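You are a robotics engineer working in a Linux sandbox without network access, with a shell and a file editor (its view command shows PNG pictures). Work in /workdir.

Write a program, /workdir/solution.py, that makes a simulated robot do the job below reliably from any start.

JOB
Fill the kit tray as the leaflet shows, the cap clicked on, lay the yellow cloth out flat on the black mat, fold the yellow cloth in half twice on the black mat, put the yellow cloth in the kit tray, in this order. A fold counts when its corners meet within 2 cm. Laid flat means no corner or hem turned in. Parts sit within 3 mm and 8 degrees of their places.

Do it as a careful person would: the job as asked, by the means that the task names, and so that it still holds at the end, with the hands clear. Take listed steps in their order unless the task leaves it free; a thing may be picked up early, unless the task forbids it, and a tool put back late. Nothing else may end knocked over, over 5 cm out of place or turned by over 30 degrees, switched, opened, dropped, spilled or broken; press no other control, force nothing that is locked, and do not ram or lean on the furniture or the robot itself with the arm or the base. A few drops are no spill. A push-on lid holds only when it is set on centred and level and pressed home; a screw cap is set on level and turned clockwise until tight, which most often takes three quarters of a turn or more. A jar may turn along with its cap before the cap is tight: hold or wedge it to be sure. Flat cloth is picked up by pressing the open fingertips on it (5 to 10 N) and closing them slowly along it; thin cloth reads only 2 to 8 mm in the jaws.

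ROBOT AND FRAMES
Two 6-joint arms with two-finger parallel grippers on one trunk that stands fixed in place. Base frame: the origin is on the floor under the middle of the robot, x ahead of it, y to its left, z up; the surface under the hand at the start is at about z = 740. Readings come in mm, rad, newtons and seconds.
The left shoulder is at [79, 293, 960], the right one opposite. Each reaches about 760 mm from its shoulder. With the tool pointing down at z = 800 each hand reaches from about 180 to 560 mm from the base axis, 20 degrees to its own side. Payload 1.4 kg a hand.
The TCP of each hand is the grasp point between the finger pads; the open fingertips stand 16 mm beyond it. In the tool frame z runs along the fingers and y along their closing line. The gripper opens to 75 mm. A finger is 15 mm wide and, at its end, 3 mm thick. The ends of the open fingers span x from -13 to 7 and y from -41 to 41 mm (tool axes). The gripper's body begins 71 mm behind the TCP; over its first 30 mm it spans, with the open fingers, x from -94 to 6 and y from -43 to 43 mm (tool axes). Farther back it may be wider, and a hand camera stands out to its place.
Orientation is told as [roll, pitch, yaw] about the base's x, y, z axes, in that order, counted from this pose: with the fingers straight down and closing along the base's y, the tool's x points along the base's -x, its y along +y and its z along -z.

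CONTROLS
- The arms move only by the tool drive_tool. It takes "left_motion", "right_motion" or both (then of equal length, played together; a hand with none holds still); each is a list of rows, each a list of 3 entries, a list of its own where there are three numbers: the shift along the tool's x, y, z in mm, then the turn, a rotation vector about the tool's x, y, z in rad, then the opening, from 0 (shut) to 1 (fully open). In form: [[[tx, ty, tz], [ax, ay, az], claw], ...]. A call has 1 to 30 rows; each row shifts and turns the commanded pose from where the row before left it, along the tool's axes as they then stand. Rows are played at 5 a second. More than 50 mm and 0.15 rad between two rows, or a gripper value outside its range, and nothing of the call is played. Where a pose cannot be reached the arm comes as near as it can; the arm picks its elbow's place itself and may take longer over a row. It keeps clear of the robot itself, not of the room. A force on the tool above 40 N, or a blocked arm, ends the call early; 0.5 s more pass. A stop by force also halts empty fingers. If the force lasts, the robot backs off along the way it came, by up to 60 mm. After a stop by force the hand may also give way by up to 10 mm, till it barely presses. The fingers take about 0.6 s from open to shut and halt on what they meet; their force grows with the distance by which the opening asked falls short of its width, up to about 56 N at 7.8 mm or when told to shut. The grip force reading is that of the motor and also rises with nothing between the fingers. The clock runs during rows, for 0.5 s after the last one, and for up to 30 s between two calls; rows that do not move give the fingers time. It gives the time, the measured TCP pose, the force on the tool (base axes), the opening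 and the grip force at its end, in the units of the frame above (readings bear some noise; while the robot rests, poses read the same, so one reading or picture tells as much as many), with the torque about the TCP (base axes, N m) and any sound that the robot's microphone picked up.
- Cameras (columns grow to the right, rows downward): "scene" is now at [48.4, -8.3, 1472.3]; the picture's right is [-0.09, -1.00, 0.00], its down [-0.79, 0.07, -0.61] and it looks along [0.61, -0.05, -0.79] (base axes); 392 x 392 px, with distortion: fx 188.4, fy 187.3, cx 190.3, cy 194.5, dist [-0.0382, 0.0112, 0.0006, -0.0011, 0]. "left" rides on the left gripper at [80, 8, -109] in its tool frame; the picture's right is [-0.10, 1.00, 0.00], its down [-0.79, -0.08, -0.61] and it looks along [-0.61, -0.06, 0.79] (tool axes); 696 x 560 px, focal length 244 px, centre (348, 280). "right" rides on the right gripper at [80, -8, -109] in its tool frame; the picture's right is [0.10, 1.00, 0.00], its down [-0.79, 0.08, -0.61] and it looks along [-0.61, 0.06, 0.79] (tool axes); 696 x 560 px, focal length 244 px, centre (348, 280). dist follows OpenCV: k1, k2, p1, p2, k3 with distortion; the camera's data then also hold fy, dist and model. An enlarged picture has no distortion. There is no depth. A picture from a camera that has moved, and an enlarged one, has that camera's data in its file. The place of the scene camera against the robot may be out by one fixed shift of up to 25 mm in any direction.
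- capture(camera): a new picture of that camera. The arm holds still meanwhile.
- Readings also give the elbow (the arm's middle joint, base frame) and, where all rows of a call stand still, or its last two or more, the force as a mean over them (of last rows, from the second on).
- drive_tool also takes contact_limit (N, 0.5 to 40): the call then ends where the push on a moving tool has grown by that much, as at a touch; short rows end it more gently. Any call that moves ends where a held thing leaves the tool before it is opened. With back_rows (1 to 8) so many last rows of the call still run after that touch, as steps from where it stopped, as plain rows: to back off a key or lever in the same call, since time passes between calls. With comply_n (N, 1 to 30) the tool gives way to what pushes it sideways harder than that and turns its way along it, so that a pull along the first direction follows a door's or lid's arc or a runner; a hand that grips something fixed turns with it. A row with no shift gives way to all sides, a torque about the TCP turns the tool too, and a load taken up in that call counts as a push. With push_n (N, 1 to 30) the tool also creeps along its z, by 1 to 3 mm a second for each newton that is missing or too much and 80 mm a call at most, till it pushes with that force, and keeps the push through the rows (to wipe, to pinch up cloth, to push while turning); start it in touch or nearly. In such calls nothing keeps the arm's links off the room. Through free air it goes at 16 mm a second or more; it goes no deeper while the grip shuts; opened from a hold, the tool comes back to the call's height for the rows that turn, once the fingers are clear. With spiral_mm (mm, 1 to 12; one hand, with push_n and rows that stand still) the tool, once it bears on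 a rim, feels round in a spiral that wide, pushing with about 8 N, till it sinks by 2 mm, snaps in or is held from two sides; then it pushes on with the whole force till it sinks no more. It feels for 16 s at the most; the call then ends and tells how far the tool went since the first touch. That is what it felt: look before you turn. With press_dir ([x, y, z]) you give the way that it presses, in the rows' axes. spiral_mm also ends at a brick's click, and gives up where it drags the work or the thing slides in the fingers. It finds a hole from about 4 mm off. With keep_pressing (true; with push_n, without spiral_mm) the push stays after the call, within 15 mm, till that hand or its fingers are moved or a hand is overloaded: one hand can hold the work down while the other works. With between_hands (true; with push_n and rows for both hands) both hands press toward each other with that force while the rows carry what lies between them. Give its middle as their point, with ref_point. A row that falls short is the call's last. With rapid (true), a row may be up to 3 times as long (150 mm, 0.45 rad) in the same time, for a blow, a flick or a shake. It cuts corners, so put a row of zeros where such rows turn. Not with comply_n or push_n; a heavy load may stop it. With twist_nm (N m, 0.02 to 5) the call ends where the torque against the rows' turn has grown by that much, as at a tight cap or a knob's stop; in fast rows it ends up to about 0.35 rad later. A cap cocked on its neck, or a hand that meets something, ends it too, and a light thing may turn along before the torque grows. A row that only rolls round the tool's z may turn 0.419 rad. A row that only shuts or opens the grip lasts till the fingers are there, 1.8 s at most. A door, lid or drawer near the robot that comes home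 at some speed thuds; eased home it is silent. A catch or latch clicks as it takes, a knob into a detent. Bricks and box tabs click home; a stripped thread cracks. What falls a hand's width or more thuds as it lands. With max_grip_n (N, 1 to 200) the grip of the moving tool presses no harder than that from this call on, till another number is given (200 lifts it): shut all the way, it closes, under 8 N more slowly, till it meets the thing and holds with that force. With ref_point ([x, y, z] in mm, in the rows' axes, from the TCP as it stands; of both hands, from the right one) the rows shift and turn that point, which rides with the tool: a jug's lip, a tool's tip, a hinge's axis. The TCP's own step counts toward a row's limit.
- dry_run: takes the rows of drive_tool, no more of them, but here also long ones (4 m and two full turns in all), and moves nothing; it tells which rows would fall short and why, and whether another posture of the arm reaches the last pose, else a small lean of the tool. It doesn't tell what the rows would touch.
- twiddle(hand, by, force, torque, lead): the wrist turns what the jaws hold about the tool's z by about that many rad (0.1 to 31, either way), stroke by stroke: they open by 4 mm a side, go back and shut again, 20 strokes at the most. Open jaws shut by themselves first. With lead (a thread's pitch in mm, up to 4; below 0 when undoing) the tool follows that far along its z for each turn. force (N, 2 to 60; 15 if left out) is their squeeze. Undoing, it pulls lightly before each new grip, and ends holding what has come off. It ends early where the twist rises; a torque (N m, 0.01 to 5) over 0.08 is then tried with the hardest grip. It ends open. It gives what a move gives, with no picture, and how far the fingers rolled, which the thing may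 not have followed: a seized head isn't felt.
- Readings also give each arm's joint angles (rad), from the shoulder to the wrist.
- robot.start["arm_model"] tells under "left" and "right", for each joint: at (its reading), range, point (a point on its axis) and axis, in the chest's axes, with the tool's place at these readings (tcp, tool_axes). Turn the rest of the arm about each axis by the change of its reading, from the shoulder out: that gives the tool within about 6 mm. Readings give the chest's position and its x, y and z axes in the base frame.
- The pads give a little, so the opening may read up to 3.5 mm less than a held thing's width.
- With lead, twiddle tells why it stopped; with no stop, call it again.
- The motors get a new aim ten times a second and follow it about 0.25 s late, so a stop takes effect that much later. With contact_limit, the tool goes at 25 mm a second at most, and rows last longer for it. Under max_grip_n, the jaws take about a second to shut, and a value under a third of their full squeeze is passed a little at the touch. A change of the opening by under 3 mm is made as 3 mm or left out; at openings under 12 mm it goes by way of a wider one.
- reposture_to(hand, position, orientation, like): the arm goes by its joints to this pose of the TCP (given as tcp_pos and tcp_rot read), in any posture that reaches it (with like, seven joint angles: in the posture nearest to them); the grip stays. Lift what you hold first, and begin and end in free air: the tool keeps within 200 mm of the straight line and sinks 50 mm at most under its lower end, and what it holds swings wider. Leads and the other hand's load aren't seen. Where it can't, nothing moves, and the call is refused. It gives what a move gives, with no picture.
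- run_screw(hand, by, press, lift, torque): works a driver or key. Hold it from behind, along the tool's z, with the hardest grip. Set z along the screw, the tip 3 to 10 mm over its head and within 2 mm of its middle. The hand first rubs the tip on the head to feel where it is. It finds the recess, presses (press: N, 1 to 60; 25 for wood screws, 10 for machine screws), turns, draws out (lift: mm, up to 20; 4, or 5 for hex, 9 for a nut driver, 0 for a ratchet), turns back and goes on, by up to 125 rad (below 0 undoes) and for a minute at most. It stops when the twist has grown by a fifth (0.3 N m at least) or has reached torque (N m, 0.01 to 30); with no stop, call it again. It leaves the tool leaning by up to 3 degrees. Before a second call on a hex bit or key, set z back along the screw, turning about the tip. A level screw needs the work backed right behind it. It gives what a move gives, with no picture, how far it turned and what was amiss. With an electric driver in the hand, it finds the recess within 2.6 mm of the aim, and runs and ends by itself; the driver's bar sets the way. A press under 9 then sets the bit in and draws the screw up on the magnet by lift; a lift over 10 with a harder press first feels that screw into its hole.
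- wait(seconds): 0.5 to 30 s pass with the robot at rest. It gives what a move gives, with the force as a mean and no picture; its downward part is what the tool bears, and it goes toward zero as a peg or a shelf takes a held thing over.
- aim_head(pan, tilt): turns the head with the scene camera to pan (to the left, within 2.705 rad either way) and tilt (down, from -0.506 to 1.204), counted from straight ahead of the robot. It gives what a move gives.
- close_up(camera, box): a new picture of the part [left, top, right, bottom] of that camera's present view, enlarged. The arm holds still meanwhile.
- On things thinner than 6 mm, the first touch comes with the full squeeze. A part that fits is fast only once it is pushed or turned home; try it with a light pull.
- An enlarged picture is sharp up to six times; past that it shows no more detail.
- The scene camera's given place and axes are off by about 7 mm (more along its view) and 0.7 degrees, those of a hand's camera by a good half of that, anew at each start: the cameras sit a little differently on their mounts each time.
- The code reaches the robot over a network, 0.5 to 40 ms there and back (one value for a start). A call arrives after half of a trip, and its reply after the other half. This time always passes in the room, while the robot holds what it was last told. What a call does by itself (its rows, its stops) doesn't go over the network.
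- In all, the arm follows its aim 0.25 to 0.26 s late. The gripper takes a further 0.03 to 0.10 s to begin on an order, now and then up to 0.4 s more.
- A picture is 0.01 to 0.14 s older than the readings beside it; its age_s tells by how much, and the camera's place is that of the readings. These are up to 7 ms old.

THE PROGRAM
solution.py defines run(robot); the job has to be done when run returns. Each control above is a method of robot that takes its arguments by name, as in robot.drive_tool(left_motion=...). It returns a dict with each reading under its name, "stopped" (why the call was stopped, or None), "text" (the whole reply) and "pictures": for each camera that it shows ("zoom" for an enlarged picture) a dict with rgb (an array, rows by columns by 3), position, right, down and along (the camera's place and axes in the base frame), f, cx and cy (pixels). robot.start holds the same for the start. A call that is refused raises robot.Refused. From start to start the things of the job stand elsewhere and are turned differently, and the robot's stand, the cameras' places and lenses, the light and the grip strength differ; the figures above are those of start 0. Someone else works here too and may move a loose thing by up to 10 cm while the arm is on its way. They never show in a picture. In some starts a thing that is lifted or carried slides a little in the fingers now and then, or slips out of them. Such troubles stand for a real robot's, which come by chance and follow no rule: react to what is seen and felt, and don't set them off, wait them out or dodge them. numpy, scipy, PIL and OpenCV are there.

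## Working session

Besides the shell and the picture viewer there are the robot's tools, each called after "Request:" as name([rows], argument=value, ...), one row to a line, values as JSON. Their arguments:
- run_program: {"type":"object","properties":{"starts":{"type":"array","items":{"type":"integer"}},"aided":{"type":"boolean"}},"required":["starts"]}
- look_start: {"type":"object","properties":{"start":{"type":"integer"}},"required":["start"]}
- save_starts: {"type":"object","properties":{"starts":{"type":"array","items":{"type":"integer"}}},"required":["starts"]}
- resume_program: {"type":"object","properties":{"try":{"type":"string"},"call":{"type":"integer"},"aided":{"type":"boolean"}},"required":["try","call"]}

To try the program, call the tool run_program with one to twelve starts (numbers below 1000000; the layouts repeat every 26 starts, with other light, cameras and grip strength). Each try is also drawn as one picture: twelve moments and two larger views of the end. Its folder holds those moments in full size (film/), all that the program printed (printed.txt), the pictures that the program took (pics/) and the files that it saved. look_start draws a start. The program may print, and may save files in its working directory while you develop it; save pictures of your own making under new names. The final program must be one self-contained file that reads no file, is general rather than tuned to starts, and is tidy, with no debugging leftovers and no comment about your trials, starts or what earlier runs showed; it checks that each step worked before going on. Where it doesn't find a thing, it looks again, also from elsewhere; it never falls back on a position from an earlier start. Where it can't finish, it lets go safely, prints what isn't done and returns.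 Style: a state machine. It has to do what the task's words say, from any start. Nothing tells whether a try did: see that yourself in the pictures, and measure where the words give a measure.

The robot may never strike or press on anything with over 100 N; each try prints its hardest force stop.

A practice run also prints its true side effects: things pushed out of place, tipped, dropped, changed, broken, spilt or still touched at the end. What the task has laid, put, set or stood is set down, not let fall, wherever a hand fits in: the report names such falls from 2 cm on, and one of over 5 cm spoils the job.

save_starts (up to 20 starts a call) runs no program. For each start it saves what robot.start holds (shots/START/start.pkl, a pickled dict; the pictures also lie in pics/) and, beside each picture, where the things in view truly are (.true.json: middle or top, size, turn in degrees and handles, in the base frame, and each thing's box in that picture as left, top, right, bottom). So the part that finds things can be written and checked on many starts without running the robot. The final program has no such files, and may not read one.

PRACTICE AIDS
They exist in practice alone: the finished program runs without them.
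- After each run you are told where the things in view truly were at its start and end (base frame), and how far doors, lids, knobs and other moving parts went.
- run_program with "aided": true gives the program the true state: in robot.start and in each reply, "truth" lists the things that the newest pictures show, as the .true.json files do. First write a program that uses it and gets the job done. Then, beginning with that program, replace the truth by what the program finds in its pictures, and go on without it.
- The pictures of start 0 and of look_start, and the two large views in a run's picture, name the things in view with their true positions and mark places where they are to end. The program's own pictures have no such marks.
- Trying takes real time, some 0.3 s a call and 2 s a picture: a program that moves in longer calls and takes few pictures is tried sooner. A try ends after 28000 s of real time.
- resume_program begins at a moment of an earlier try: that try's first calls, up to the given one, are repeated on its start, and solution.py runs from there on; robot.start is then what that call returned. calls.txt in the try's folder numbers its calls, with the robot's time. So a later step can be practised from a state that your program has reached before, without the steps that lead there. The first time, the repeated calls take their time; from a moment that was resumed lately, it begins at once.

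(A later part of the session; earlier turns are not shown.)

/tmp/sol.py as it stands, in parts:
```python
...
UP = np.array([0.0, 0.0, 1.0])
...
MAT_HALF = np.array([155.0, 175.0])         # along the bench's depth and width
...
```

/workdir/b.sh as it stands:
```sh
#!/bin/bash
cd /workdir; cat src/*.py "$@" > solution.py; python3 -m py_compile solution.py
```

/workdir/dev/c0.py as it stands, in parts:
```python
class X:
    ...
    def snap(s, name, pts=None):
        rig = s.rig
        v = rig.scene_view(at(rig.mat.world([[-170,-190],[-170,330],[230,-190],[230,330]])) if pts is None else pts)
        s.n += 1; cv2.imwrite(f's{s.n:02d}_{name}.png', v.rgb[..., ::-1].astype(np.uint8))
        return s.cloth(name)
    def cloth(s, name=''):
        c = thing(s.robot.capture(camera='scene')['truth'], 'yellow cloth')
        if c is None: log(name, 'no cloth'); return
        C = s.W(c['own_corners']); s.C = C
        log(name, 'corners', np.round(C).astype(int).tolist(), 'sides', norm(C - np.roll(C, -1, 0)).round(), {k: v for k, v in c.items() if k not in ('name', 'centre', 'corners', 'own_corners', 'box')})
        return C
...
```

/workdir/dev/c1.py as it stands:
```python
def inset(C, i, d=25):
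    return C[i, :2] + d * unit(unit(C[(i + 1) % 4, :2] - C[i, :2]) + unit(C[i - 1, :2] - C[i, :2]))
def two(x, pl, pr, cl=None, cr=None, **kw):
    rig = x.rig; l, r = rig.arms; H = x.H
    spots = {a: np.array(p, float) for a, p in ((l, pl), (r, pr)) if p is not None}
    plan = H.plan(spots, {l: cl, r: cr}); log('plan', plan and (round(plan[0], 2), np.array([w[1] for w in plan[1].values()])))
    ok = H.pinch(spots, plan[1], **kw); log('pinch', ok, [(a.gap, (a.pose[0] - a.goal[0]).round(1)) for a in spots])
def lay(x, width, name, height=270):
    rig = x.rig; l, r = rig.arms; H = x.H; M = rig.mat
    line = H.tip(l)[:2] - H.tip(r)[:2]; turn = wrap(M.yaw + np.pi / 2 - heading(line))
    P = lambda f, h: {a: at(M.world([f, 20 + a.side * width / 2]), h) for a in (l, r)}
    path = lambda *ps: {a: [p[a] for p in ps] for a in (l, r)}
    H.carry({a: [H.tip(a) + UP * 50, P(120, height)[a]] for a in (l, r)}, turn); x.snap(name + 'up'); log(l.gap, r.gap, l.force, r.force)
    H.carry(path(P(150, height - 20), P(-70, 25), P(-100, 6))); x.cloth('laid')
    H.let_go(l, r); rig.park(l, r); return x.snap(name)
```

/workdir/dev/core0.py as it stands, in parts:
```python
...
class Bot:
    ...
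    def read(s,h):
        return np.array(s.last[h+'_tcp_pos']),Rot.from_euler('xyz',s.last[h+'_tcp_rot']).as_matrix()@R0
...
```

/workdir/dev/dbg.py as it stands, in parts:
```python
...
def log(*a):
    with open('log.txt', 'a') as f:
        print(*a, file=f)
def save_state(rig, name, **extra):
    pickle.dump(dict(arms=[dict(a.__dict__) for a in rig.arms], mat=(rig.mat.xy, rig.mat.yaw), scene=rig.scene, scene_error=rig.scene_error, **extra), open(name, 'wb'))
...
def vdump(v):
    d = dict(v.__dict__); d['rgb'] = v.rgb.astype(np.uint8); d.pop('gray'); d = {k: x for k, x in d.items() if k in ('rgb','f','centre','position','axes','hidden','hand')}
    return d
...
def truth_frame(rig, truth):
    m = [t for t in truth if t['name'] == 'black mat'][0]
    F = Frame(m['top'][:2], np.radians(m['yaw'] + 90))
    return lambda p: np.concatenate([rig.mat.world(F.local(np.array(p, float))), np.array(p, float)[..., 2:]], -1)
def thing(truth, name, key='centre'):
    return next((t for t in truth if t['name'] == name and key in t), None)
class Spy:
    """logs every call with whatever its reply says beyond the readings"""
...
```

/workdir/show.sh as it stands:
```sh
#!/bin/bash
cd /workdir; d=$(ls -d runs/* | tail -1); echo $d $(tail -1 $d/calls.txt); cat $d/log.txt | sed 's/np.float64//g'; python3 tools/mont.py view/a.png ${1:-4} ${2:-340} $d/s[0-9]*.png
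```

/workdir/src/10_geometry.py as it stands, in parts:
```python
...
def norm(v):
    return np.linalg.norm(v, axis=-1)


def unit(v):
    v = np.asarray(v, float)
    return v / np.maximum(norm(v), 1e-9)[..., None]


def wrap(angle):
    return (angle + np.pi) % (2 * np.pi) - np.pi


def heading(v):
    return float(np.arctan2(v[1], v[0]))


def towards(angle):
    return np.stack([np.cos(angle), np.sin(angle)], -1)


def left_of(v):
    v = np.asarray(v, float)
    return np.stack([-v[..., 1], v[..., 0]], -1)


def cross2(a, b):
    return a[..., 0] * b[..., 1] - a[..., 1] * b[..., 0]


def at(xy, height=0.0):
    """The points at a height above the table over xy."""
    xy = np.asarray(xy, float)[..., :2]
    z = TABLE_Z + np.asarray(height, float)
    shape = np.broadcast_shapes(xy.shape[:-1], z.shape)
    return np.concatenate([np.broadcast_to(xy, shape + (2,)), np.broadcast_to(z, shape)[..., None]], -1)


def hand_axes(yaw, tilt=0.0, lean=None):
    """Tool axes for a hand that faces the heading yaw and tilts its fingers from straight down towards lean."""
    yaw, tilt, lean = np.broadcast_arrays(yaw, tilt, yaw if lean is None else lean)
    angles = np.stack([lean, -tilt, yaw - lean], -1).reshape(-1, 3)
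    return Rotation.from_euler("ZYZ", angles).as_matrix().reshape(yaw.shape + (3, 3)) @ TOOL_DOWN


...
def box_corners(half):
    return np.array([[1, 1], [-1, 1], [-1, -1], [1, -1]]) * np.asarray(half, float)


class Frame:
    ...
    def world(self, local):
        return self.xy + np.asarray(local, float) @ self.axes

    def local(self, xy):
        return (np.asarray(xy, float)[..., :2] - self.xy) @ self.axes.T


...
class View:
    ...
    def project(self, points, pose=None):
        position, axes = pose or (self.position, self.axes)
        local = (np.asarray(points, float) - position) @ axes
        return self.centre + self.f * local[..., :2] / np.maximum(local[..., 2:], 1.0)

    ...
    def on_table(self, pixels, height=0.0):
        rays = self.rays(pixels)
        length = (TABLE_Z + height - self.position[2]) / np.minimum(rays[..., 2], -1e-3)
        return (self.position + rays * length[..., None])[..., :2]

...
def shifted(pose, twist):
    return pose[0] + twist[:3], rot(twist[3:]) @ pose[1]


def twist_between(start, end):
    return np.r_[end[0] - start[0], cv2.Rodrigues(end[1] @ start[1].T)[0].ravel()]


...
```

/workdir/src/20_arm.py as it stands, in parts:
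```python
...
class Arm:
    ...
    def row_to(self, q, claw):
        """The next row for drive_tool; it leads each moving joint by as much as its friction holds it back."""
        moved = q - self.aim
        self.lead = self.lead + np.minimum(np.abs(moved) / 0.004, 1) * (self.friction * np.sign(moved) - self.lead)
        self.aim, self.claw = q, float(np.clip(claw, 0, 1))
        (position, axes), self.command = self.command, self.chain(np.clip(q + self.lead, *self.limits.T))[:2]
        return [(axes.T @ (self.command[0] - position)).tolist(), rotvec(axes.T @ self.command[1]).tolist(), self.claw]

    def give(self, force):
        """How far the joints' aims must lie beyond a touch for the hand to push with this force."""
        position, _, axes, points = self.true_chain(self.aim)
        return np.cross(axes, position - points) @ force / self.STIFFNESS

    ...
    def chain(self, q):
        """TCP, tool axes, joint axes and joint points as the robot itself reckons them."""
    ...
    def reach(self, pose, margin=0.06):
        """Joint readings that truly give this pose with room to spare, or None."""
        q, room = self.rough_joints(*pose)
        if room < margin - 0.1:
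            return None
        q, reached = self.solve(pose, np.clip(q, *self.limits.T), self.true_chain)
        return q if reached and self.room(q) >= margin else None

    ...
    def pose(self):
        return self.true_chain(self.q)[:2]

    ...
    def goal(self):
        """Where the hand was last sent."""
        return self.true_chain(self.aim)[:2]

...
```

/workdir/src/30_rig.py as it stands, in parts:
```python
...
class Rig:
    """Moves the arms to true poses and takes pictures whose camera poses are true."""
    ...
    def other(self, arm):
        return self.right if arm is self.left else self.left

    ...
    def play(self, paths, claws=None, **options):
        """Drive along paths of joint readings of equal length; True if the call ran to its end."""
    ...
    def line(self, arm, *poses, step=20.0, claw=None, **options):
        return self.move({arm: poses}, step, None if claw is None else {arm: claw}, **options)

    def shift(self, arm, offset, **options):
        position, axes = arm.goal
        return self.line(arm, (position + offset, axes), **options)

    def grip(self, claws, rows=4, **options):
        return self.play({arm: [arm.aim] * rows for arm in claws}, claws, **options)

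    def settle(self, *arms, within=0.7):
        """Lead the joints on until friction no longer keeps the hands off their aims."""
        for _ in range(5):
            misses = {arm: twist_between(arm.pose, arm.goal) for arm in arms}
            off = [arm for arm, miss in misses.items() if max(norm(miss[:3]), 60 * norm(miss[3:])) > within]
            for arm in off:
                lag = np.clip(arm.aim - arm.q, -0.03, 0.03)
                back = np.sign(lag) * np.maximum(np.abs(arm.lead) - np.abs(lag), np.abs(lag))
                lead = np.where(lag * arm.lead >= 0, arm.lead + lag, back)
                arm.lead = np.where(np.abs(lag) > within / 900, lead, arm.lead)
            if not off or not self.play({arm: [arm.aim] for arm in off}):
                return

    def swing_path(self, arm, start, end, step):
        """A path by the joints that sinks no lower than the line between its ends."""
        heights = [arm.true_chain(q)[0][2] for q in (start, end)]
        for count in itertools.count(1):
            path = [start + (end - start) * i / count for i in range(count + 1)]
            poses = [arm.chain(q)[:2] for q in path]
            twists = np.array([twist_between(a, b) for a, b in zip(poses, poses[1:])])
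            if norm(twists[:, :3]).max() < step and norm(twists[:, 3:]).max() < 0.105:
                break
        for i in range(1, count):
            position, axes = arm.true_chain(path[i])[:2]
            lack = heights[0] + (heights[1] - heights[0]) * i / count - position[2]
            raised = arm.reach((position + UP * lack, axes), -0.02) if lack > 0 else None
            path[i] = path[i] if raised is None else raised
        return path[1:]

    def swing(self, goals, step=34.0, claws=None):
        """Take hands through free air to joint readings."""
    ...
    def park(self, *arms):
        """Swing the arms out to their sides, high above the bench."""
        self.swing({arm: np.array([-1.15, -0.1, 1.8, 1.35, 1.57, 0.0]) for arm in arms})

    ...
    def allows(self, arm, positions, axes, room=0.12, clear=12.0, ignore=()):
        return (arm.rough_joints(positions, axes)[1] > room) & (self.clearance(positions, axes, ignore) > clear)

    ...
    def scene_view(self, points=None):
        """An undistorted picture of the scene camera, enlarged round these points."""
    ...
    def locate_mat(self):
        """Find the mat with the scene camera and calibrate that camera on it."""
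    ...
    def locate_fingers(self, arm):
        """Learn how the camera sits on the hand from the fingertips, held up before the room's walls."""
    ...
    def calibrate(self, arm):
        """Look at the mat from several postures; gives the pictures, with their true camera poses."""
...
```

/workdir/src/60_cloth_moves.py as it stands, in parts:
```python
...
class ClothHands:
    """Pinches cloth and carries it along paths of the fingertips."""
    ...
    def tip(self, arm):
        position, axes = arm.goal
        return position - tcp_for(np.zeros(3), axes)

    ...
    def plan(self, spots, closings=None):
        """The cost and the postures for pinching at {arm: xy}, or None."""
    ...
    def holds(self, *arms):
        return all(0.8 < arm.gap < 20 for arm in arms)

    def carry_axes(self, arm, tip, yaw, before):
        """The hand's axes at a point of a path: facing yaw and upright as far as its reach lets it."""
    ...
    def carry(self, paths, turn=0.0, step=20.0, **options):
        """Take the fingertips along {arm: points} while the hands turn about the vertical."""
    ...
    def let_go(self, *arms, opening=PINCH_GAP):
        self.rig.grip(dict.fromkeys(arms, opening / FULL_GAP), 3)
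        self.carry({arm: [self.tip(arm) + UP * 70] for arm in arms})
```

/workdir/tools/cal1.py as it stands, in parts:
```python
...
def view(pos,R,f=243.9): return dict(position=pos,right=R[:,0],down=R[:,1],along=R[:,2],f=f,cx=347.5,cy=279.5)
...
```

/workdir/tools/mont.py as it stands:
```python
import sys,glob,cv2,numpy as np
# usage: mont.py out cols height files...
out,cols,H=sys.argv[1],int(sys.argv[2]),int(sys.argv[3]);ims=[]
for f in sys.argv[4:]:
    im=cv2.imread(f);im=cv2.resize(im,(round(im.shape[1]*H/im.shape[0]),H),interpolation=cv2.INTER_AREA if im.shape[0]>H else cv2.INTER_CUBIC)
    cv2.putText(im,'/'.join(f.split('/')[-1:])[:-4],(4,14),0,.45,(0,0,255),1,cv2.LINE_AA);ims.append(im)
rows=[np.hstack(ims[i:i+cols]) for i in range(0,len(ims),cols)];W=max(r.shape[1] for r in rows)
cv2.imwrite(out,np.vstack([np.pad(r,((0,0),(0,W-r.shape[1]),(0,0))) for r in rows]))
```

```bash
cd /workdir; python3 - <<'E'
s=open('src/30_rig.py').read()
a=s.index('    def settle(self');b=s.index('    def swing_path')
s=s[:a]+'''    def settle(self, *arms, within=2.0):
        """Lead the joints on until friction no longer keeps the hands off their aims."""
        for _ in range(4):
            off = [arm for arm in arms if norm(arm.pose[0] - arm.goal[0]) > within]
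            for arm in off:
                arm.lead = arm.lead + np.clip(arm.aim - arm.q, -0.02, 0.02)
            if not off or not self.play({arm: [arm.aim] for arm in off}):
                return

'''+s[b:]
open('src/30_rig.py','w').write(s)
E
cat > src/55_cloth_sight.py <<'E'

# ---------------------------------------------------------------- seeing cloth

def yellowness(rgb):
    return (np.minimum(rgb[..., 0], 1.5 * rgb[..., 1]) - rgb[..., 2] - np.maximum(rgb[..., 1] - rgb[..., 0], 0)) / (rgb.mean(-1) + 30)


def resample(contour, step=1.0):
    """Evenly spaced points along a closed contour."""
    closed = np.vstack([contour, contour[:1]])
    way = np.r_[0, np.cumsum(norm(np.diff(closed, axis=0)))]
    marks = np.arange(0, way[-1] - step / 2, step)
    return np.stack([np.interp(marks, way, values) for values in closed.T], -1)


def area(contour):
    return cross2(contour, np.roll(contour, -1, 0)).sum() / 2


def cloth_outline(view, height=1.0):
    """The counter-clockwise outline of the largest yellow thing, taken to lie at this height, or None."""
    zoom = 3
    shade = cv2.resize(yellowness(view.rgb), None, fx=zoom, fy=zoom, interpolation=cv2.INTER_CUBIC)
    mask = cv2.morphologyEx((shade > 0.6).astype(np.uint8), cv2.MORPH_OPEN, np.ones((3, 3)))
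    contours = cv2.findContours(mask, cv2.RETR_EXTERNAL, cv2.CHAIN_APPROX_NONE)[0]
    outlines = [view.on_table((contour[:, 0] + 0.5) / zoom - 0.5, height) for contour in contours]
    outline = max(outlines, key=lambda points: abs(area(points)), default=None)
    if outline is None or abs(area(outline)) < 2500:
        return None
    outline = ndimage.gaussian_filter1d(outline, 1.5, axis=0, mode="wrap")
    return resample(outline if area(outline) > 0 else outline[::-1])


class Corner:
    """A jutting point of an outline, with the lines of the two edges that meet there."""

    def __init__(self, outline, index):
        self.index, self.xy = index, outline[index]
        lines, self.waver = [], 0.0
        for sense in (1, -1):
            points = outline[(index + sense * np.arange(4, 22)) % len(outline)]
            middle = points.mean(0)
            along = np.linalg.svd(points - middle)[2][0]
            along = along * np.sign(along @ (middle - self.xy))
            self.waver = max(self.waver, np.std(cross2(along, points - middle)))
            lines.append((middle, along))
        (a, self.ahead), (b, self.behind) = lines
        self.angle = (heading(self.behind) - heading(self.ahead)) % (2 * np.pi)
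        self.inward = towards(heading(self.ahead) + self.angle / 2)
        apex = a + self.ahead * cross2(b - a, self.behind) / max(cross2(self.ahead, self.behind), 0.05)
        self.blunt = norm(outline - apex).min()
        self.trueness = float(np.exp(-((self.angle - np.pi / 2) / 0.35) ** 2 - (self.blunt / 1.5) ** 2 - (self.waver / 0.6) ** 2))


def find_corners(outline):
    before, after = np.roll(outline, 9, 0) - outline, np.roll(outline, -9, 0) - outline
    bend = np.arctan2(cross2(-before, after), np.sum(-before * after, -1))
    peaks = (bend == ndimage.maximum_filter1d(bend, 21, mode="wrap")) & (bend > 0.45)
    return [Corner(outline, index) for index in np.flatnonzero(peaks)]
E
cat > dev/c3.py <<'E'
def look(x, name, pts=None):
    rig = x.rig; M = rig.mat
    v = rig.scene_view(at(M.world(box_corners(MAT_HALF + 60))) if pts is None else pts); o = cloth_outline(v)
    v = rig.scene_view(np.vstack([at(o + d) for d in box_corners([12, 12])])); o = cloth_outline(v); cs = find_corners(o); C = x.cloth(name)
    x.n += 1; pickle.dump(dict(view=vdump(v), C=C, mat=(M.xy, M.yaw)), open(f'd{x.n:02d}.pkl', 'wb'))
    im = v.rgb[..., ::-1].astype(np.uint8).copy()
    for i, c in enumerate(C): cv2.circle(im, tuple(int(k) for k in v.project(c)), 5, (255, 0, 0), 1)
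    for c in cs: cv2.putText(im, f'{c.trueness:.1f}', tuple(int(k) for k in v.project(at(c.xy + c.inward * 15)) - [10, -4]), 0, .4, (0, 0, 255), 1, cv2.LINE_AA)
    cv2.imwrite(f's{x.n:02d}_{name}.png', im); log('  area', round(area(o))); return o, cs, C
def first(x):
    rig = x.rig; l, r = rig.arms; H = x.H; M = rig.mat
    o, cs, C = look(x, 'start', at(M.world([[-200, 100], [-200, 480], [150, 100], [150, 480]])))
    c = max((c for c in cs if M.local(c.xy)[0] < 5), key=lambda c: c.trueness)
    two(x, c.xy + c.inward * 24, None)
    H.carry({l: [H.tip(l) + UP * 80, at(H.tip(l), 300), at(M.world([0, -70]), 330), at(M.world([0, -100]), 290), at(M.world([0, 110]), 40), at(M.world([0, 140]), 6)]})
    H.let_go(l); rig.park(l)
def choose(x, o, cs):
    rig = x.rig; l, r = rig.arms; best = []
    for a, b in itertools.permutations(cs, 2):
        d = b.xy - a.xy; e = unit(d); n = left_of(e); side = (o - a.xy) @ n
        if not 140 < norm(d) < 262 or side.min() < -40: continue
        score = a.trueness + b.trueness + norm(d) / 250 + side.min() / 60
        best.append((score, a, b))
    for score, a, b in sorted(best, key=lambda t: -t[0]):
        pa, pb = a.xy + a.inward * 24, b.xy + b.inward * 24
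        if rig.mat.local(pa)[1] < rig.mat.local(pb)[1]: pa, pb = pb, pa
        if x.H.plan({l: pa, r: pb}): log('pair', round(score, 2), a.xy, b.xy); return pa, pb
def run(robot):
    x = X(robot, '/workdir/runs/009_start14/state.pkl'); rig = x.rig; l, r = rig.arms
    first(x)
    for k in range(4):
        o, cs, C = look(x, 'op%d' % k)
        if area(o) > 56000: break
        pa, pb = choose(x, o, cs); two(x, pa, pb); lay(x, norm(pa - pb) - 8, 'l%d' % k)
    else: look(x, 'end')
E
sed -i "s/; x.snap(name + 'up'); log(l.gap, r.gap, l.force, r.force)/; log(l.gap, r.gap, l.force, r.force)/; s/; return x.snap(name)//; s/; x.cloth('laid')//" dev/c1.py
./b.sh dev/dbg.py dev/c0.py dev/c1.py dev/c3.py
```

```text
(no output)
```

Request:
resume_program(try="runs/023_start14", call=109, aided=true)

```text
start 14: the program crashed; ended at 260 s after 50 calls; force stops 0; side effects: care cloth is still touched; picture: runs/025_start14/film.png
truly, at the start (base frame, mm): screen spray middle [640.0, -219.0, 784.0], turned -47.0 degrees; dust brush middle [585.0, -173.0, 776.0], turned 101.0 degrees; swab tube middle [591.0, -88.0, 773.0], turned 122.0 degrees; spray cap middle [489.0, -113.0, 753.0], turned 57.0 degrees; yellow cloth middle [362.0, 198.0, 759.0], its own corners [[320.0, 298.0, 741.0], [368.0, 220.0, 741.0], [449.0, 172.0, 757.0], [278.0, 156.0, 741.0]], 30% lying open; black mat top [422.0, -135.0, 740.0], turned -90.0 degrees; kit tray top [545.0, 154.0, 744.0], turned -90.0 degrees; kit tray middle [545.0, 185.0, 755.0], turned -90.0 degrees; thumb nut middle [555.0, -355.0, 745.0], turned -90.0 degrees; thumb nut middle [607.0, -355.0, 745.0], turned -90.0 degrees; face plate middle [635.0, -470.0, 755.0], turned -90.0 degrees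; panel rest middle [635.0, -470.0, 746.0], turned -90.0 degrees
truly, at the end (base frame, mm): dust brush middle [298.0, -479.0, 776.0], turned 49.0 degrees; swab tube middle [359.0, -549.0, 773.0], turned 61.0 degrees; spray cap middle [300.0, -551.0, 753.0], turned -3.0 degrees; yellow cloth middle [448.0, -145.0, 748.0], its own corners [[448.0, -177.0, 762.0], [392.0, -188.0, 741.0], [465.0, -139.0, 741.0], [576.0, -86.0, 756.0]], 29% lying open; black mat top [422.0, -135.0, 740.0], turned -90.0 degrees; kit tray middle [545.0, 185.0, 755.0], turned -90.0 degrees; care kit leaflet middle [855.0, 77.0, 873.0], turned -81.0 degrees
Traceback (most recent call last):
  File "solution.py", line 1116, in run
    pa, pb = choose(x, o, cs); two(x, pa, pb); lay(x, norm(pa - pb) - 8, 'l%d' % k)
                               ~~~^^^^^^^^^^^
  File "solution.py", line 1074, in two
    ok = H.pinch(spots, plan[1], **kw); log('pinch', ok, [(a.gap, (a.pose[0] - a.goal[0]).round(1)) for a in spots])
  File "solution.py", line 965, in pinch
    rig.play({arm: [touch[arm]] for arm in spots}, dict.fromkeys(spots, 0))
    ~~~~~~~~^^^^^^^^^^^^^^^^^^^^^^^^^^^^^^^^^^^^^^^^^^^^^^^^^^^^^^^^^^^^^^^
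  File "solution.py", line 559, in play
    reply = self.heard(self.robot.drive_tool(**motions, **options))
                       ~~~~~~~~~~~~~~~~~~~~~^^^^^^^^^^^^^^^^^^^^^^
  File "solution.py", line 1033, in call
    rep = fn(**kw); s.n += 1
Refused: row 1 steps farther than a row can; nothing moved
```

```bash
cd /workdir; ./show.sh 3 392
```

```text
runs/025_start14 158 260.1 s drive_tool
start corners [[318, 321, 741], [366, 243, 741], [447, 195, 757], [276, 179, 741]] sides [ 92.  96. 172. 148.] {'top_z': 803.0, 'lies_open': 0.3}
  area 19710
plan ((0.0), array([-0.47]))
pinch True [(2.2, array([-1.8,  0.9,  2.1]))]
op0 corners [[392, -108, 741], [436, -169, 742], [460, -146, 756], [388, 8, 742]] sides [ 75.  36. 171. 116.] {'top_z': 779.0, 'lies_open': 0.34}
  area 22844
pair 0.52 [ 529.93 -146.96] [481.     8.86]
plan ((0.36), array([0.1 , 0.05]))
pinch False [(0.0, array([ 0.2, -0. ,  6.2])), (1.8, array([-2.8,  2.1,  2.9]))]
0.0 1.8 [ 9.7 -7.2  4.5] [-2.9 -1.  -3.1]
op1 corners [[455, -162, 764], [397, -181, 741], [463, -116, 741], [576, -75, 743]] sides [ 65.  93. 120. 151.] {'top_z': 811.0, 'lies_open': 0.31}
  area 17849
pair 1.1 [573.85 -51.83] [ 384.32 -101.79]
plan ((0.99), array([-1.24,  1.39]))
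```

View /workdir/view/a.png

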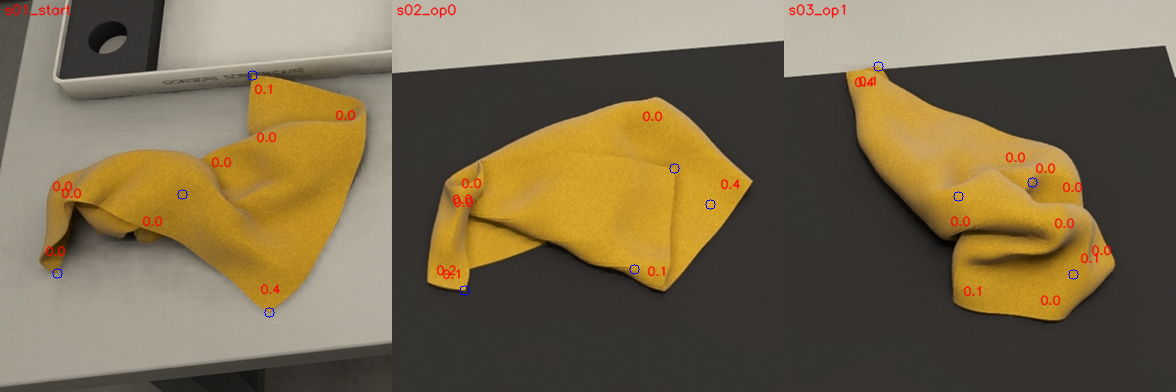

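```bash
cd /workdir; python3 - <<'E'
s=open('src/20_arm.py').read()
a=s.index("        (position, axes), self.command = self.command, self.chain(np.clip");b=s.index("    def give(")
s=s[:a]+'''        step = twist_between(self.command, self.chain(np.clip(q + self.lead, *self.limits.T))[:2])
        step = step / max(1, norm(step[:3]) / 48, norm(step[3:]) / 0.145)
        axes, self.command = self.command[1], shifted(self.command, step)
        return [(step[:3] @ axes).tolist(), (step[3:] @ axes).tolist(), self.claw]

'''+s[b:]
open('src/20_arm.py','w').write(s)
s=open('src/60_cloth_moves.py').read()
s=s.replace("rig.play({arm: [touch[arm]] for arm in spots}, dict","rig.play({arm: [touch[arm]] * 2 for arm in spots}, dict")
open('src/60_cloth_moves.py','w').write(s)
E
cat > dev/c2.py <<'E'
def run(robot):
    x = X(robot, '/workdir/runs/009_start14/state.pkl'); rig = x.rig; l, r = rig.arms; a = r
    for name, h, to in (('swab tube', 45, [-60, -380]), ('dust brush', 40, [-120, -350])):
        p = x.W(thing(x.T, name)['centre'])[:2]; to = rig.mat.world(to)
        for tilt in np.arange(0, 1.2, .1):
            R = hand_axes(heading(p - a.base), tilt)
            if all(rig.allows(a, at(p, k), R) for k in (h, 130)): break
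        rig.swing({a: a.reach((at(p, 130), R))}, claws={a: .8}); rig.line(a, (at(p, h + 25), R)); rig.line(a, (at(p, h), R), step=10)
        rig.grip({a: 0}, 6, max_grip_n=15); log('gap', a.gap); rig.line(a, (at(p, 130), R))
        R = hand_axes(heading(to - a.base), tilt); rig.swing({a: a.reach((at(to, 130), R))}); rig.line(a, (at(to, h + 15), R)); rig.line(a, (at(to, h), R), step=5); rig.grip({a: .6}, 4, max_grip_n=200); rig.shift(a, UP * 110)
    rig.park(a); o, cs, C = look(x, 'before')
    e = unit(C[0, :2] - C[3, :2]); n = -left_of(e)
    two(x, C[3, :2] + 18 * (e + n), C[0, :2] + 18 * (n - e)); lay(x, 242 - 36 - 5, 'a'); look(x, 'a')
E
./b.sh dev/dbg.py dev/c0.py dev/c1.py dev/c3.py dev/c2.py
```

```text
(no output)
```

Request:
resume_program(try="runs/018_start14", call=121, aided=true)

```text
start 14: the program ran to its end; ended at 263 s after 45 calls; force stops 0; side effects: none; picture: runs/026_start14/film.png
truly, at the start (base frame, mm): screen spray middle [640.0, -219.0, 784.0], turned -47.0 degrees; dust brush middle [585.0, -173.0, 776.0], turned 101.0 degrees; swab tube middle [591.0, -88.0, 773.0], turned 122.0 degrees; spray cap middle [489.0, -113.0, 753.0], turned 57.0 degrees; yellow cloth middle [362.0, 198.0, 759.0], its own corners [[320.0, 298.0, 741.0], [368.0, 220.0, 741.0], [449.0, 172.0, 757.0], [278.0, 156.0, 741.0]], 30% lying open; black mat top [422.0, -135.0, 740.0], turned -90.0 degrees; kit tray top [545.0, 154.0, 744.0], turned -90.0 degrees; kit tray middle [545.0, 185.0, 755.0], turned -90.0 degrees; thumb nut middle [555.0, -355.0, 745.0], turned -90.0 degrees; thumb nut middle [607.0, -355.0, 745.0], turned -90.0 degrees; face plate middle [635.0, -470.0, 755.0], turned -90.0 degrees; panel rest middle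 [635.0, -470.0, 746.0], turned -90.0 degrees
truly, at the end (base frame, mm): screen spray middle [640.0, -219.0, 784.0], turned -47.0 degrees; dust brush middle [302.0, -481.0, 776.0], turned 49.0 degrees; swab tube middle [360.0, -510.0, 773.0], turned 67.0 degrees; spray cap middle [360.0, -435.0, 753.0], turned 42.0 degrees; yellow cloth middle [365.0, -95.0, 744.0], its own corners [[336.0, -240.0, 741.0], [467.0, -183.0, 752.0], [436.0, 52.0, 741.0], [406.0, -20.0, 742.0]], 67% lying open; black mat top [422.0, -135.0, 740.0], turned -90.0 degrees; kit tray top [545.0, 154.0, 744.0], turned -90.0 degrees
```

```bash
cd /workdir; ./show.sh 3 392
```

```text
runs/026_start14 166 263.1 s capture
gap 25.1
gap 20.4
before corners [[533, -171, 742], [396, -195, 757], [320, 5, 754], [399, 30, 743]] sides [140. 214.  84. 242.] {'top_z': 768.0, 'lies_open': 0.55}
  area 35292
plan ((0.0), array([-0.72,  0.29]))
pinch True [(1.9, array([3.4, 0.2, 4.8])), (2.2, array([-2.9,  1.6,  2.1]))]
1.8 2.2 [ 6.9 -6.   3.4] [-8.8 -1.3 -5.7]
a corners [[334, -217, 741], [465, -160, 752], [434, 75, 741], [404, 3, 742]] sides [143. 237.  78. 231.] {'top_z': 761.0, 'lies_open': 0.67}
  area 42819
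```

View /workdir/view/a.png

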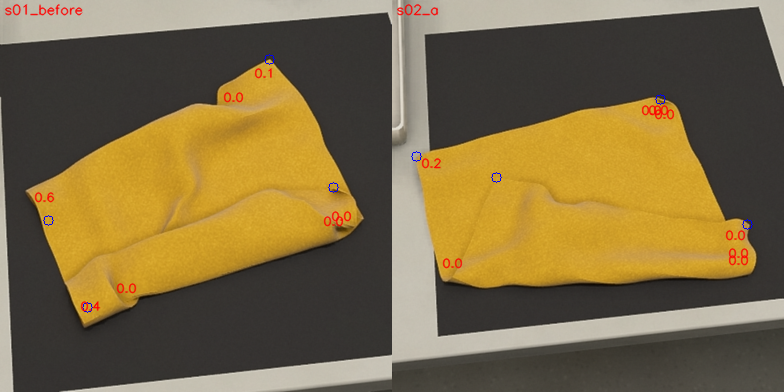

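```bash
cd /workdir; cat > dev/c2.py <<'E'
def lay(x, width, name, height=300, start=190, end=-105):
    rig = x.rig; l, r = rig.arms; H = x.H; M = rig.mat
    line = H.tip(l)[:2] - H.tip(r)[:2]; turn = wrap(M.yaw + np.pi / 2 - heading(line))
    P = lambda f, h: {a: at(M.world([f, 15 + a.side * width / 2]), h) for a in (l, r)}
    path = lambda *ps: {a: [p[a] for p in ps] for a in (l, r)}
    H.carry({a: [H.tip(a) + UP * 50, P(60, height)[a]] for a in (l, r)}, turn); log(l.gap, r.gap, l.force, r.force); x.snap('up', at(M.world(box_corners([200, 220])), 120))
    H.carry(path(P(start, height - 10), P(start - 10, 250), P(end + 60, 30), P(end, 5))); x.cloth('held')
    H.let_go(l, r); rig.park(l, r)
def run(robot):
    x = X(robot, '/workdir/runs/009_start14/state.pkl'); rig = x.rig; l, r = rig.arms
    C = x.cloth(); e = unit(C[1, :2] - C[2, :2]); n = -left_of(e)
    two(x, C[2, :2] + 18 * (e + n), C[1, :2] + 18 * (n - e)); lay(x, 195, 'a'); o, cs, C = look(x, 'a')
    save_state(rig, 'state.pkl')
E
./b.sh dev/dbg.py dev/c0.py dev/c1.py dev/c3.py dev/c2.py
```

```text
(no output)
```

Request:
resume_program(try="runs/026_start14", call=166, aided=true)

```text
start 14: the program crashed; ended at 263 s after 2 calls; force stops 0; side effects: none; picture: runs/027_start14/film.png
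truly, at the start (base frame, mm): screen spray middle [640.0, -219.0, 784.0], turned -47.0 degrees; dust brush middle [585.0, -173.0, 776.0], turned 101.0 degrees; swab tube middle [591.0, -88.0, 773.0], turned 122.0 degrees; spray cap middle [489.0, -113.0, 753.0], turned 57.0 degrees; yellow cloth middle [362.0, 198.0, 759.0], its own corners [[320.0, 298.0, 741.0], [368.0, 220.0, 741.0], [449.0, 172.0, 757.0], [278.0, 156.0, 741.0]], 30% lying open; black mat top [422.0, -135.0, 740.0], turned -90.0 degrees; kit tray top [545.0, 154.0, 744.0], turned -90.0 degrees; kit tray middle [545.0, 185.0, 755.0], turned -90.0 degrees; thumb nut middle [555.0, -355.0, 745.0], turned -90.0 degrees; thumb nut middle [607.0, -355.0, 745.0], turned -90.0 degrees; face plate middle [635.0, -470.0, 755.0], turned -90.0 degrees; panel rest middle [635.0, -470.0, 746.0], turned -90.0 degrees
truly, at the end (base frame, mm): screen spray middle [640.0, -219.0, 784.0], turned -47.0 degrees; dust brush middle [302.0, -481.0, 776.0], turned 49.0 degrees; swab tube middle [360.0, -510.0, 773.0], turned 67.0 degrees; spray cap middle [360.0, -435.0, 753.0], turned 42.0 degrees; yellow cloth middle [418.0, -186.0, 750.0], its own corners [[317.0, -234.0, 760.0], [460.0, -184.0, 751.0], [435.0, -223.0, 742.0], [508.0, -151.0, 759.0]], 39% lying open; black mat top [422.0, -135.0, 740.0], turned -90.0 degrees; kit tray top [545.0, 154.0, 744.0], turned -90.0 degrees
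Traceback (most recent call last):
  File "solution.py", line 1131, in run
    two(x, C[2, :2] + 18 * (e + n), C[1, :2] + 18 * (n - e)); lay(x, 195, 'a'); o, cs, C = look(x, 'a')
    ~~~^^^^^^^^^^^^^^^^^^^^^^^^^^^^^^^^^^^^^^^^^^^^^^^^^^^^^
  File "solution.py", line 1076, in two
    ok = H.pinch(spots, plan[1], **kw); log('pinch', ok, [(a.gap, (a.pose[0] - a.goal[0]).round(1)) for a in spots])
                        ~~~~^^^
TypeError: 'NoneType' object is not subscriptable
```

```bash
cd /workdir; ./show.sh 3 392
```

```text
runs/027_start14 168 262.7 s capture
 corners [[315, -211, 760], [458, -161, 751], [433, -200, 742], [506, -128, 759]] sides [152.  47. 104. 208.] {'top_z': 771.0, 'lies_open': 0.39}
plan None[ WARN:0@0.008] global loadsave.cpp:275 findDecoder imread_('runs/027_start14/s[0-9]*.png'): can't open/read file: check file path/integrity
Traceback (most recent call last):
  File "/workdir/tools/mont.py", line 5, in <module>
    im=cv2.imread(f);im=cv2.resize(im,(round(im.shape[1]*H/im.shape[0]),H),interpolation=cv2.INTER_AREA if im.shape[0]>H else cv2.INTER_CUBIC)
                                             ^^^^^^^^
AttributeError: 'NoneType' object has no attribute 'shape'
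```

View /workdir/view/a.png

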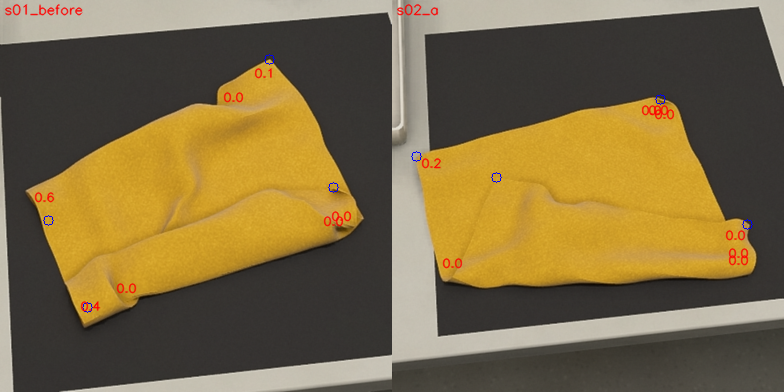

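```bash
cd /workdir; cat > dev/c4.py <<'E'
class Y(X):
    def __init__(s, robot):
        robot = Spy(robot); s.robot = robot; s.rig = rig = Rig(robot); s.H = ClothHands(rig); s.n = 0
        rig.park(*rig.arms); rig.locate_mat(); s.views = []
        for arm in rig.arms:
            rig.locate_fingers(arm); s.views += rig.calibrate(arm); rig.park(arm)
        s.T = robot.capture(camera='scene')['truth']; s.W = truth_frame(rig, s.T)
def clear_parts(x):
    rig = x.rig; M = rig.mat; l, r = rig.arms
    spots = {r: [M.world([f, k]) for k in (-340, -270) for f in (60, -20, -100)], l: [M.world([f, k]) for k in (330, 260) for f in (170, 90)]}
    P = [(n, h) for n, h in (('swab tube', 45), ('dust brush', 40), ('screen spray', 45), ('spray cap', 21)) if thing(x.T, n)]
    for name, h in sorted(P, key=lambda p: M.local(x.W(thing(x.T, p[0])['centre']))[0]):
        t = thing(x.robot.capture(camera='scene')['truth'], name) or thing(x.T, name); p = x.W(t['centre'])[:2]
        for a, tilt in itertools.product((r, l), np.arange(0, 1.0, .1)):
            R = hand_axes(heading(p - a.base), tilt)
            to = [k for k, s in enumerate(spots[a]) for R2 in [hand_axes(heading(s - a.base), tilt)] if all(rig.allows(a, at(s, k), R2) for k in (h, 130))]
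            if to and all(rig.allows(a, at(p, k), R) for k in (h, 130)): break
        else: log('left standing', name); continue
        to = spots[a].pop(to[0]); rig.park(rig.other(a))
        rig.swing({a: a.reach((at(p, 130), R))}, claws={a: .8}); rig.line(a, (at(p, h + 25), R), (at(p, h), R))
        rig.grip({a: 0}, 6, max_grip_n=15); rig.line(a, (at(p, 130), R))
        R = hand_axes(heading(to - a.base), tilt); rig.swing({a: a.reach((at(to, 130), R))}); rig.line(a, (at(to, h + 15), R)); rig.line(a, (at(to, h + 4 * (a is l)), R), step=5); rig.grip({a: .6}, 4, max_grip_n=200); rig.line(a, (at(to, 130), R))
    rig.park(l, r)
def can(x, arm, tip):
    try: x.H.carry_axes(arm, tip, 0., np.eye(3)); return True
    except Trouble: return False
def lay(x, width, shift, height=300):
    rig = x.rig; l, r = rig.arms; H = x.H; M = rig.mat
    line = H.tip(l)[:2] - H.tip(r)[:2]; turn = wrap(M.yaw + np.pi / 2 - heading(line))
    P = lambda f, h: {a: at(M.world([f, shift + a.side * width / 2]), h) for a in (l, r)}
    path = lambda *ps: {a: [p[a] for p in ps] for a in (l, r)}
    start = next(f for f in range(210, -100, -10) if all(can(x, a, p) for a, p in P(f, height).items()))
    end = next(f for f in range(-115, 0, 5) if all(can(x, a, p) for a, p in P(f, 5).items()))
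    H.carry({a: [H.tip(a) + UP * 50, P(min(start, 60), height)[a], P(start, height)[a]] for a in (l, r)}, turn); log('  up', start, end, l.gap, r.gap); x.cloth('  hang')
    H.carry(path(P(start - 15, 250), P(end + 50, 30), P(end, 5)))
    H.let_go(l, r); rig.park(l, r)
def drag(x, arm, xy):
    rig = x.rig; H = x.H; M = rig.mat
    two(x, *((xy, None) if arm is rig.left else (None, xy)))
    if not H.holds(arm): H.let_go(arm); rig.park(arm); return
    far = next(k for k in range(-240, 100, 10) if can(x, arm, at(M.world([0, k * arm.side]), 340)))
    P = lambda k, h: at(M.world([0, k * arm.side]), h)
    H.carry({arm: [H.tip(arm) + UP * 80, at(H.tip(arm) * .7 + .3 * P(0, 0), 280), P(max(far, 0), 340), P(far, 340)]}); log('  far', far); x.cloth('  hang')
    H.carry({arm: [P(far + 20, 300), P(far + 310, 30), P(max(far + 350, 170), 6)]})
    H.let_go(arm); rig.park(arm)
def choose(x, o, cs, trail):
    rig = x.rig; l, r = rig.arms; best = []; reach = (o @ trail).max()
    for a, b in itertools.permutations(cs, 2):
        d = b.xy - a.xy; e = unit(d); n = left_of(e); side = (o - a.xy) @ n
        if not 140 < norm(d) < 262 or side.min() < -45: continue
        score = .4 * (a.trueness + b.trueness) + min(norm(d), 248) / 100 + side.min() / 60 + sum(np.exp(((c.xy @ trail) - reach) / 70) for c in (a, b)) * .5
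        best.append((score, a, b))
    for score, a, b in sorted(best, key=lambda t: -t[0]):
        pa, pb = a.xy + a.inward * 25, b.xy + b.inward * 25
        for pa, pb in sorted(((pa, pb), (pb, pa)), key=lambda p: -p[0][1]):
            if x.H.plan({l: pa, r: pb}): log('pair', round(score, 2), a.xy, b.xy, norm(a.xy - b.xy).round()); return pa, pb
def flatten(x):
    rig = x.rig; l, r = rig.arms; H = x.H; M = rig.mat
    shift = np.clip(M.local([M.xy[0], 0])[1] * .2, -25, 25)
    o, cs, C = look(x, 'start', at(M.world([[-200, 100], [-200, 480], [150, 100], [150, 480]])))
    c = max((c for c in cs if M.local(c.xy)[0] < 5 and H.plan({l: c.xy + c.inward * 25})), key=lambda c: c.trueness)
    drag(x, l, c.xy + c.inward * 25); trail = -M.axes[1]
    for k in range(6):
        o, cs, C = look(x, 'op%d' % k)
        if area(o) > 60500: return C
        pair = choose(x, o, cs, trail)
        if pair is None:
            c = max(cs, key=lambda c: c.xy @ trail); arm = min(rig.arms, key=lambda a: norm(a.base - c.xy)); drag(x, arm, c.xy + c.inward * 25); trail = -M.axes[1] * arm.side; continue
        pa, pb = pair; two(x, pa, pb)
        if not H.holds(l, r): H.let_go(l, r); rig.park(l, r); continue
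        lay(x, norm(pa - pb) - 15, shift); trail = M.axes[0]
    else: look(x, 'end')
def run(robot):
    t = time.time(); x = Y(robot); clear_parts(x); save_state(x.rig, 'state.pkl'); log('cleared at call', x.robot.n, time.time() - t)
    flatten(x); log(time.time() - t)
E
./b.sh dev/dbg.py dev/c0.py dev/c1.py dev/c3.py dev/c4.py
```

```text
(no output)
```

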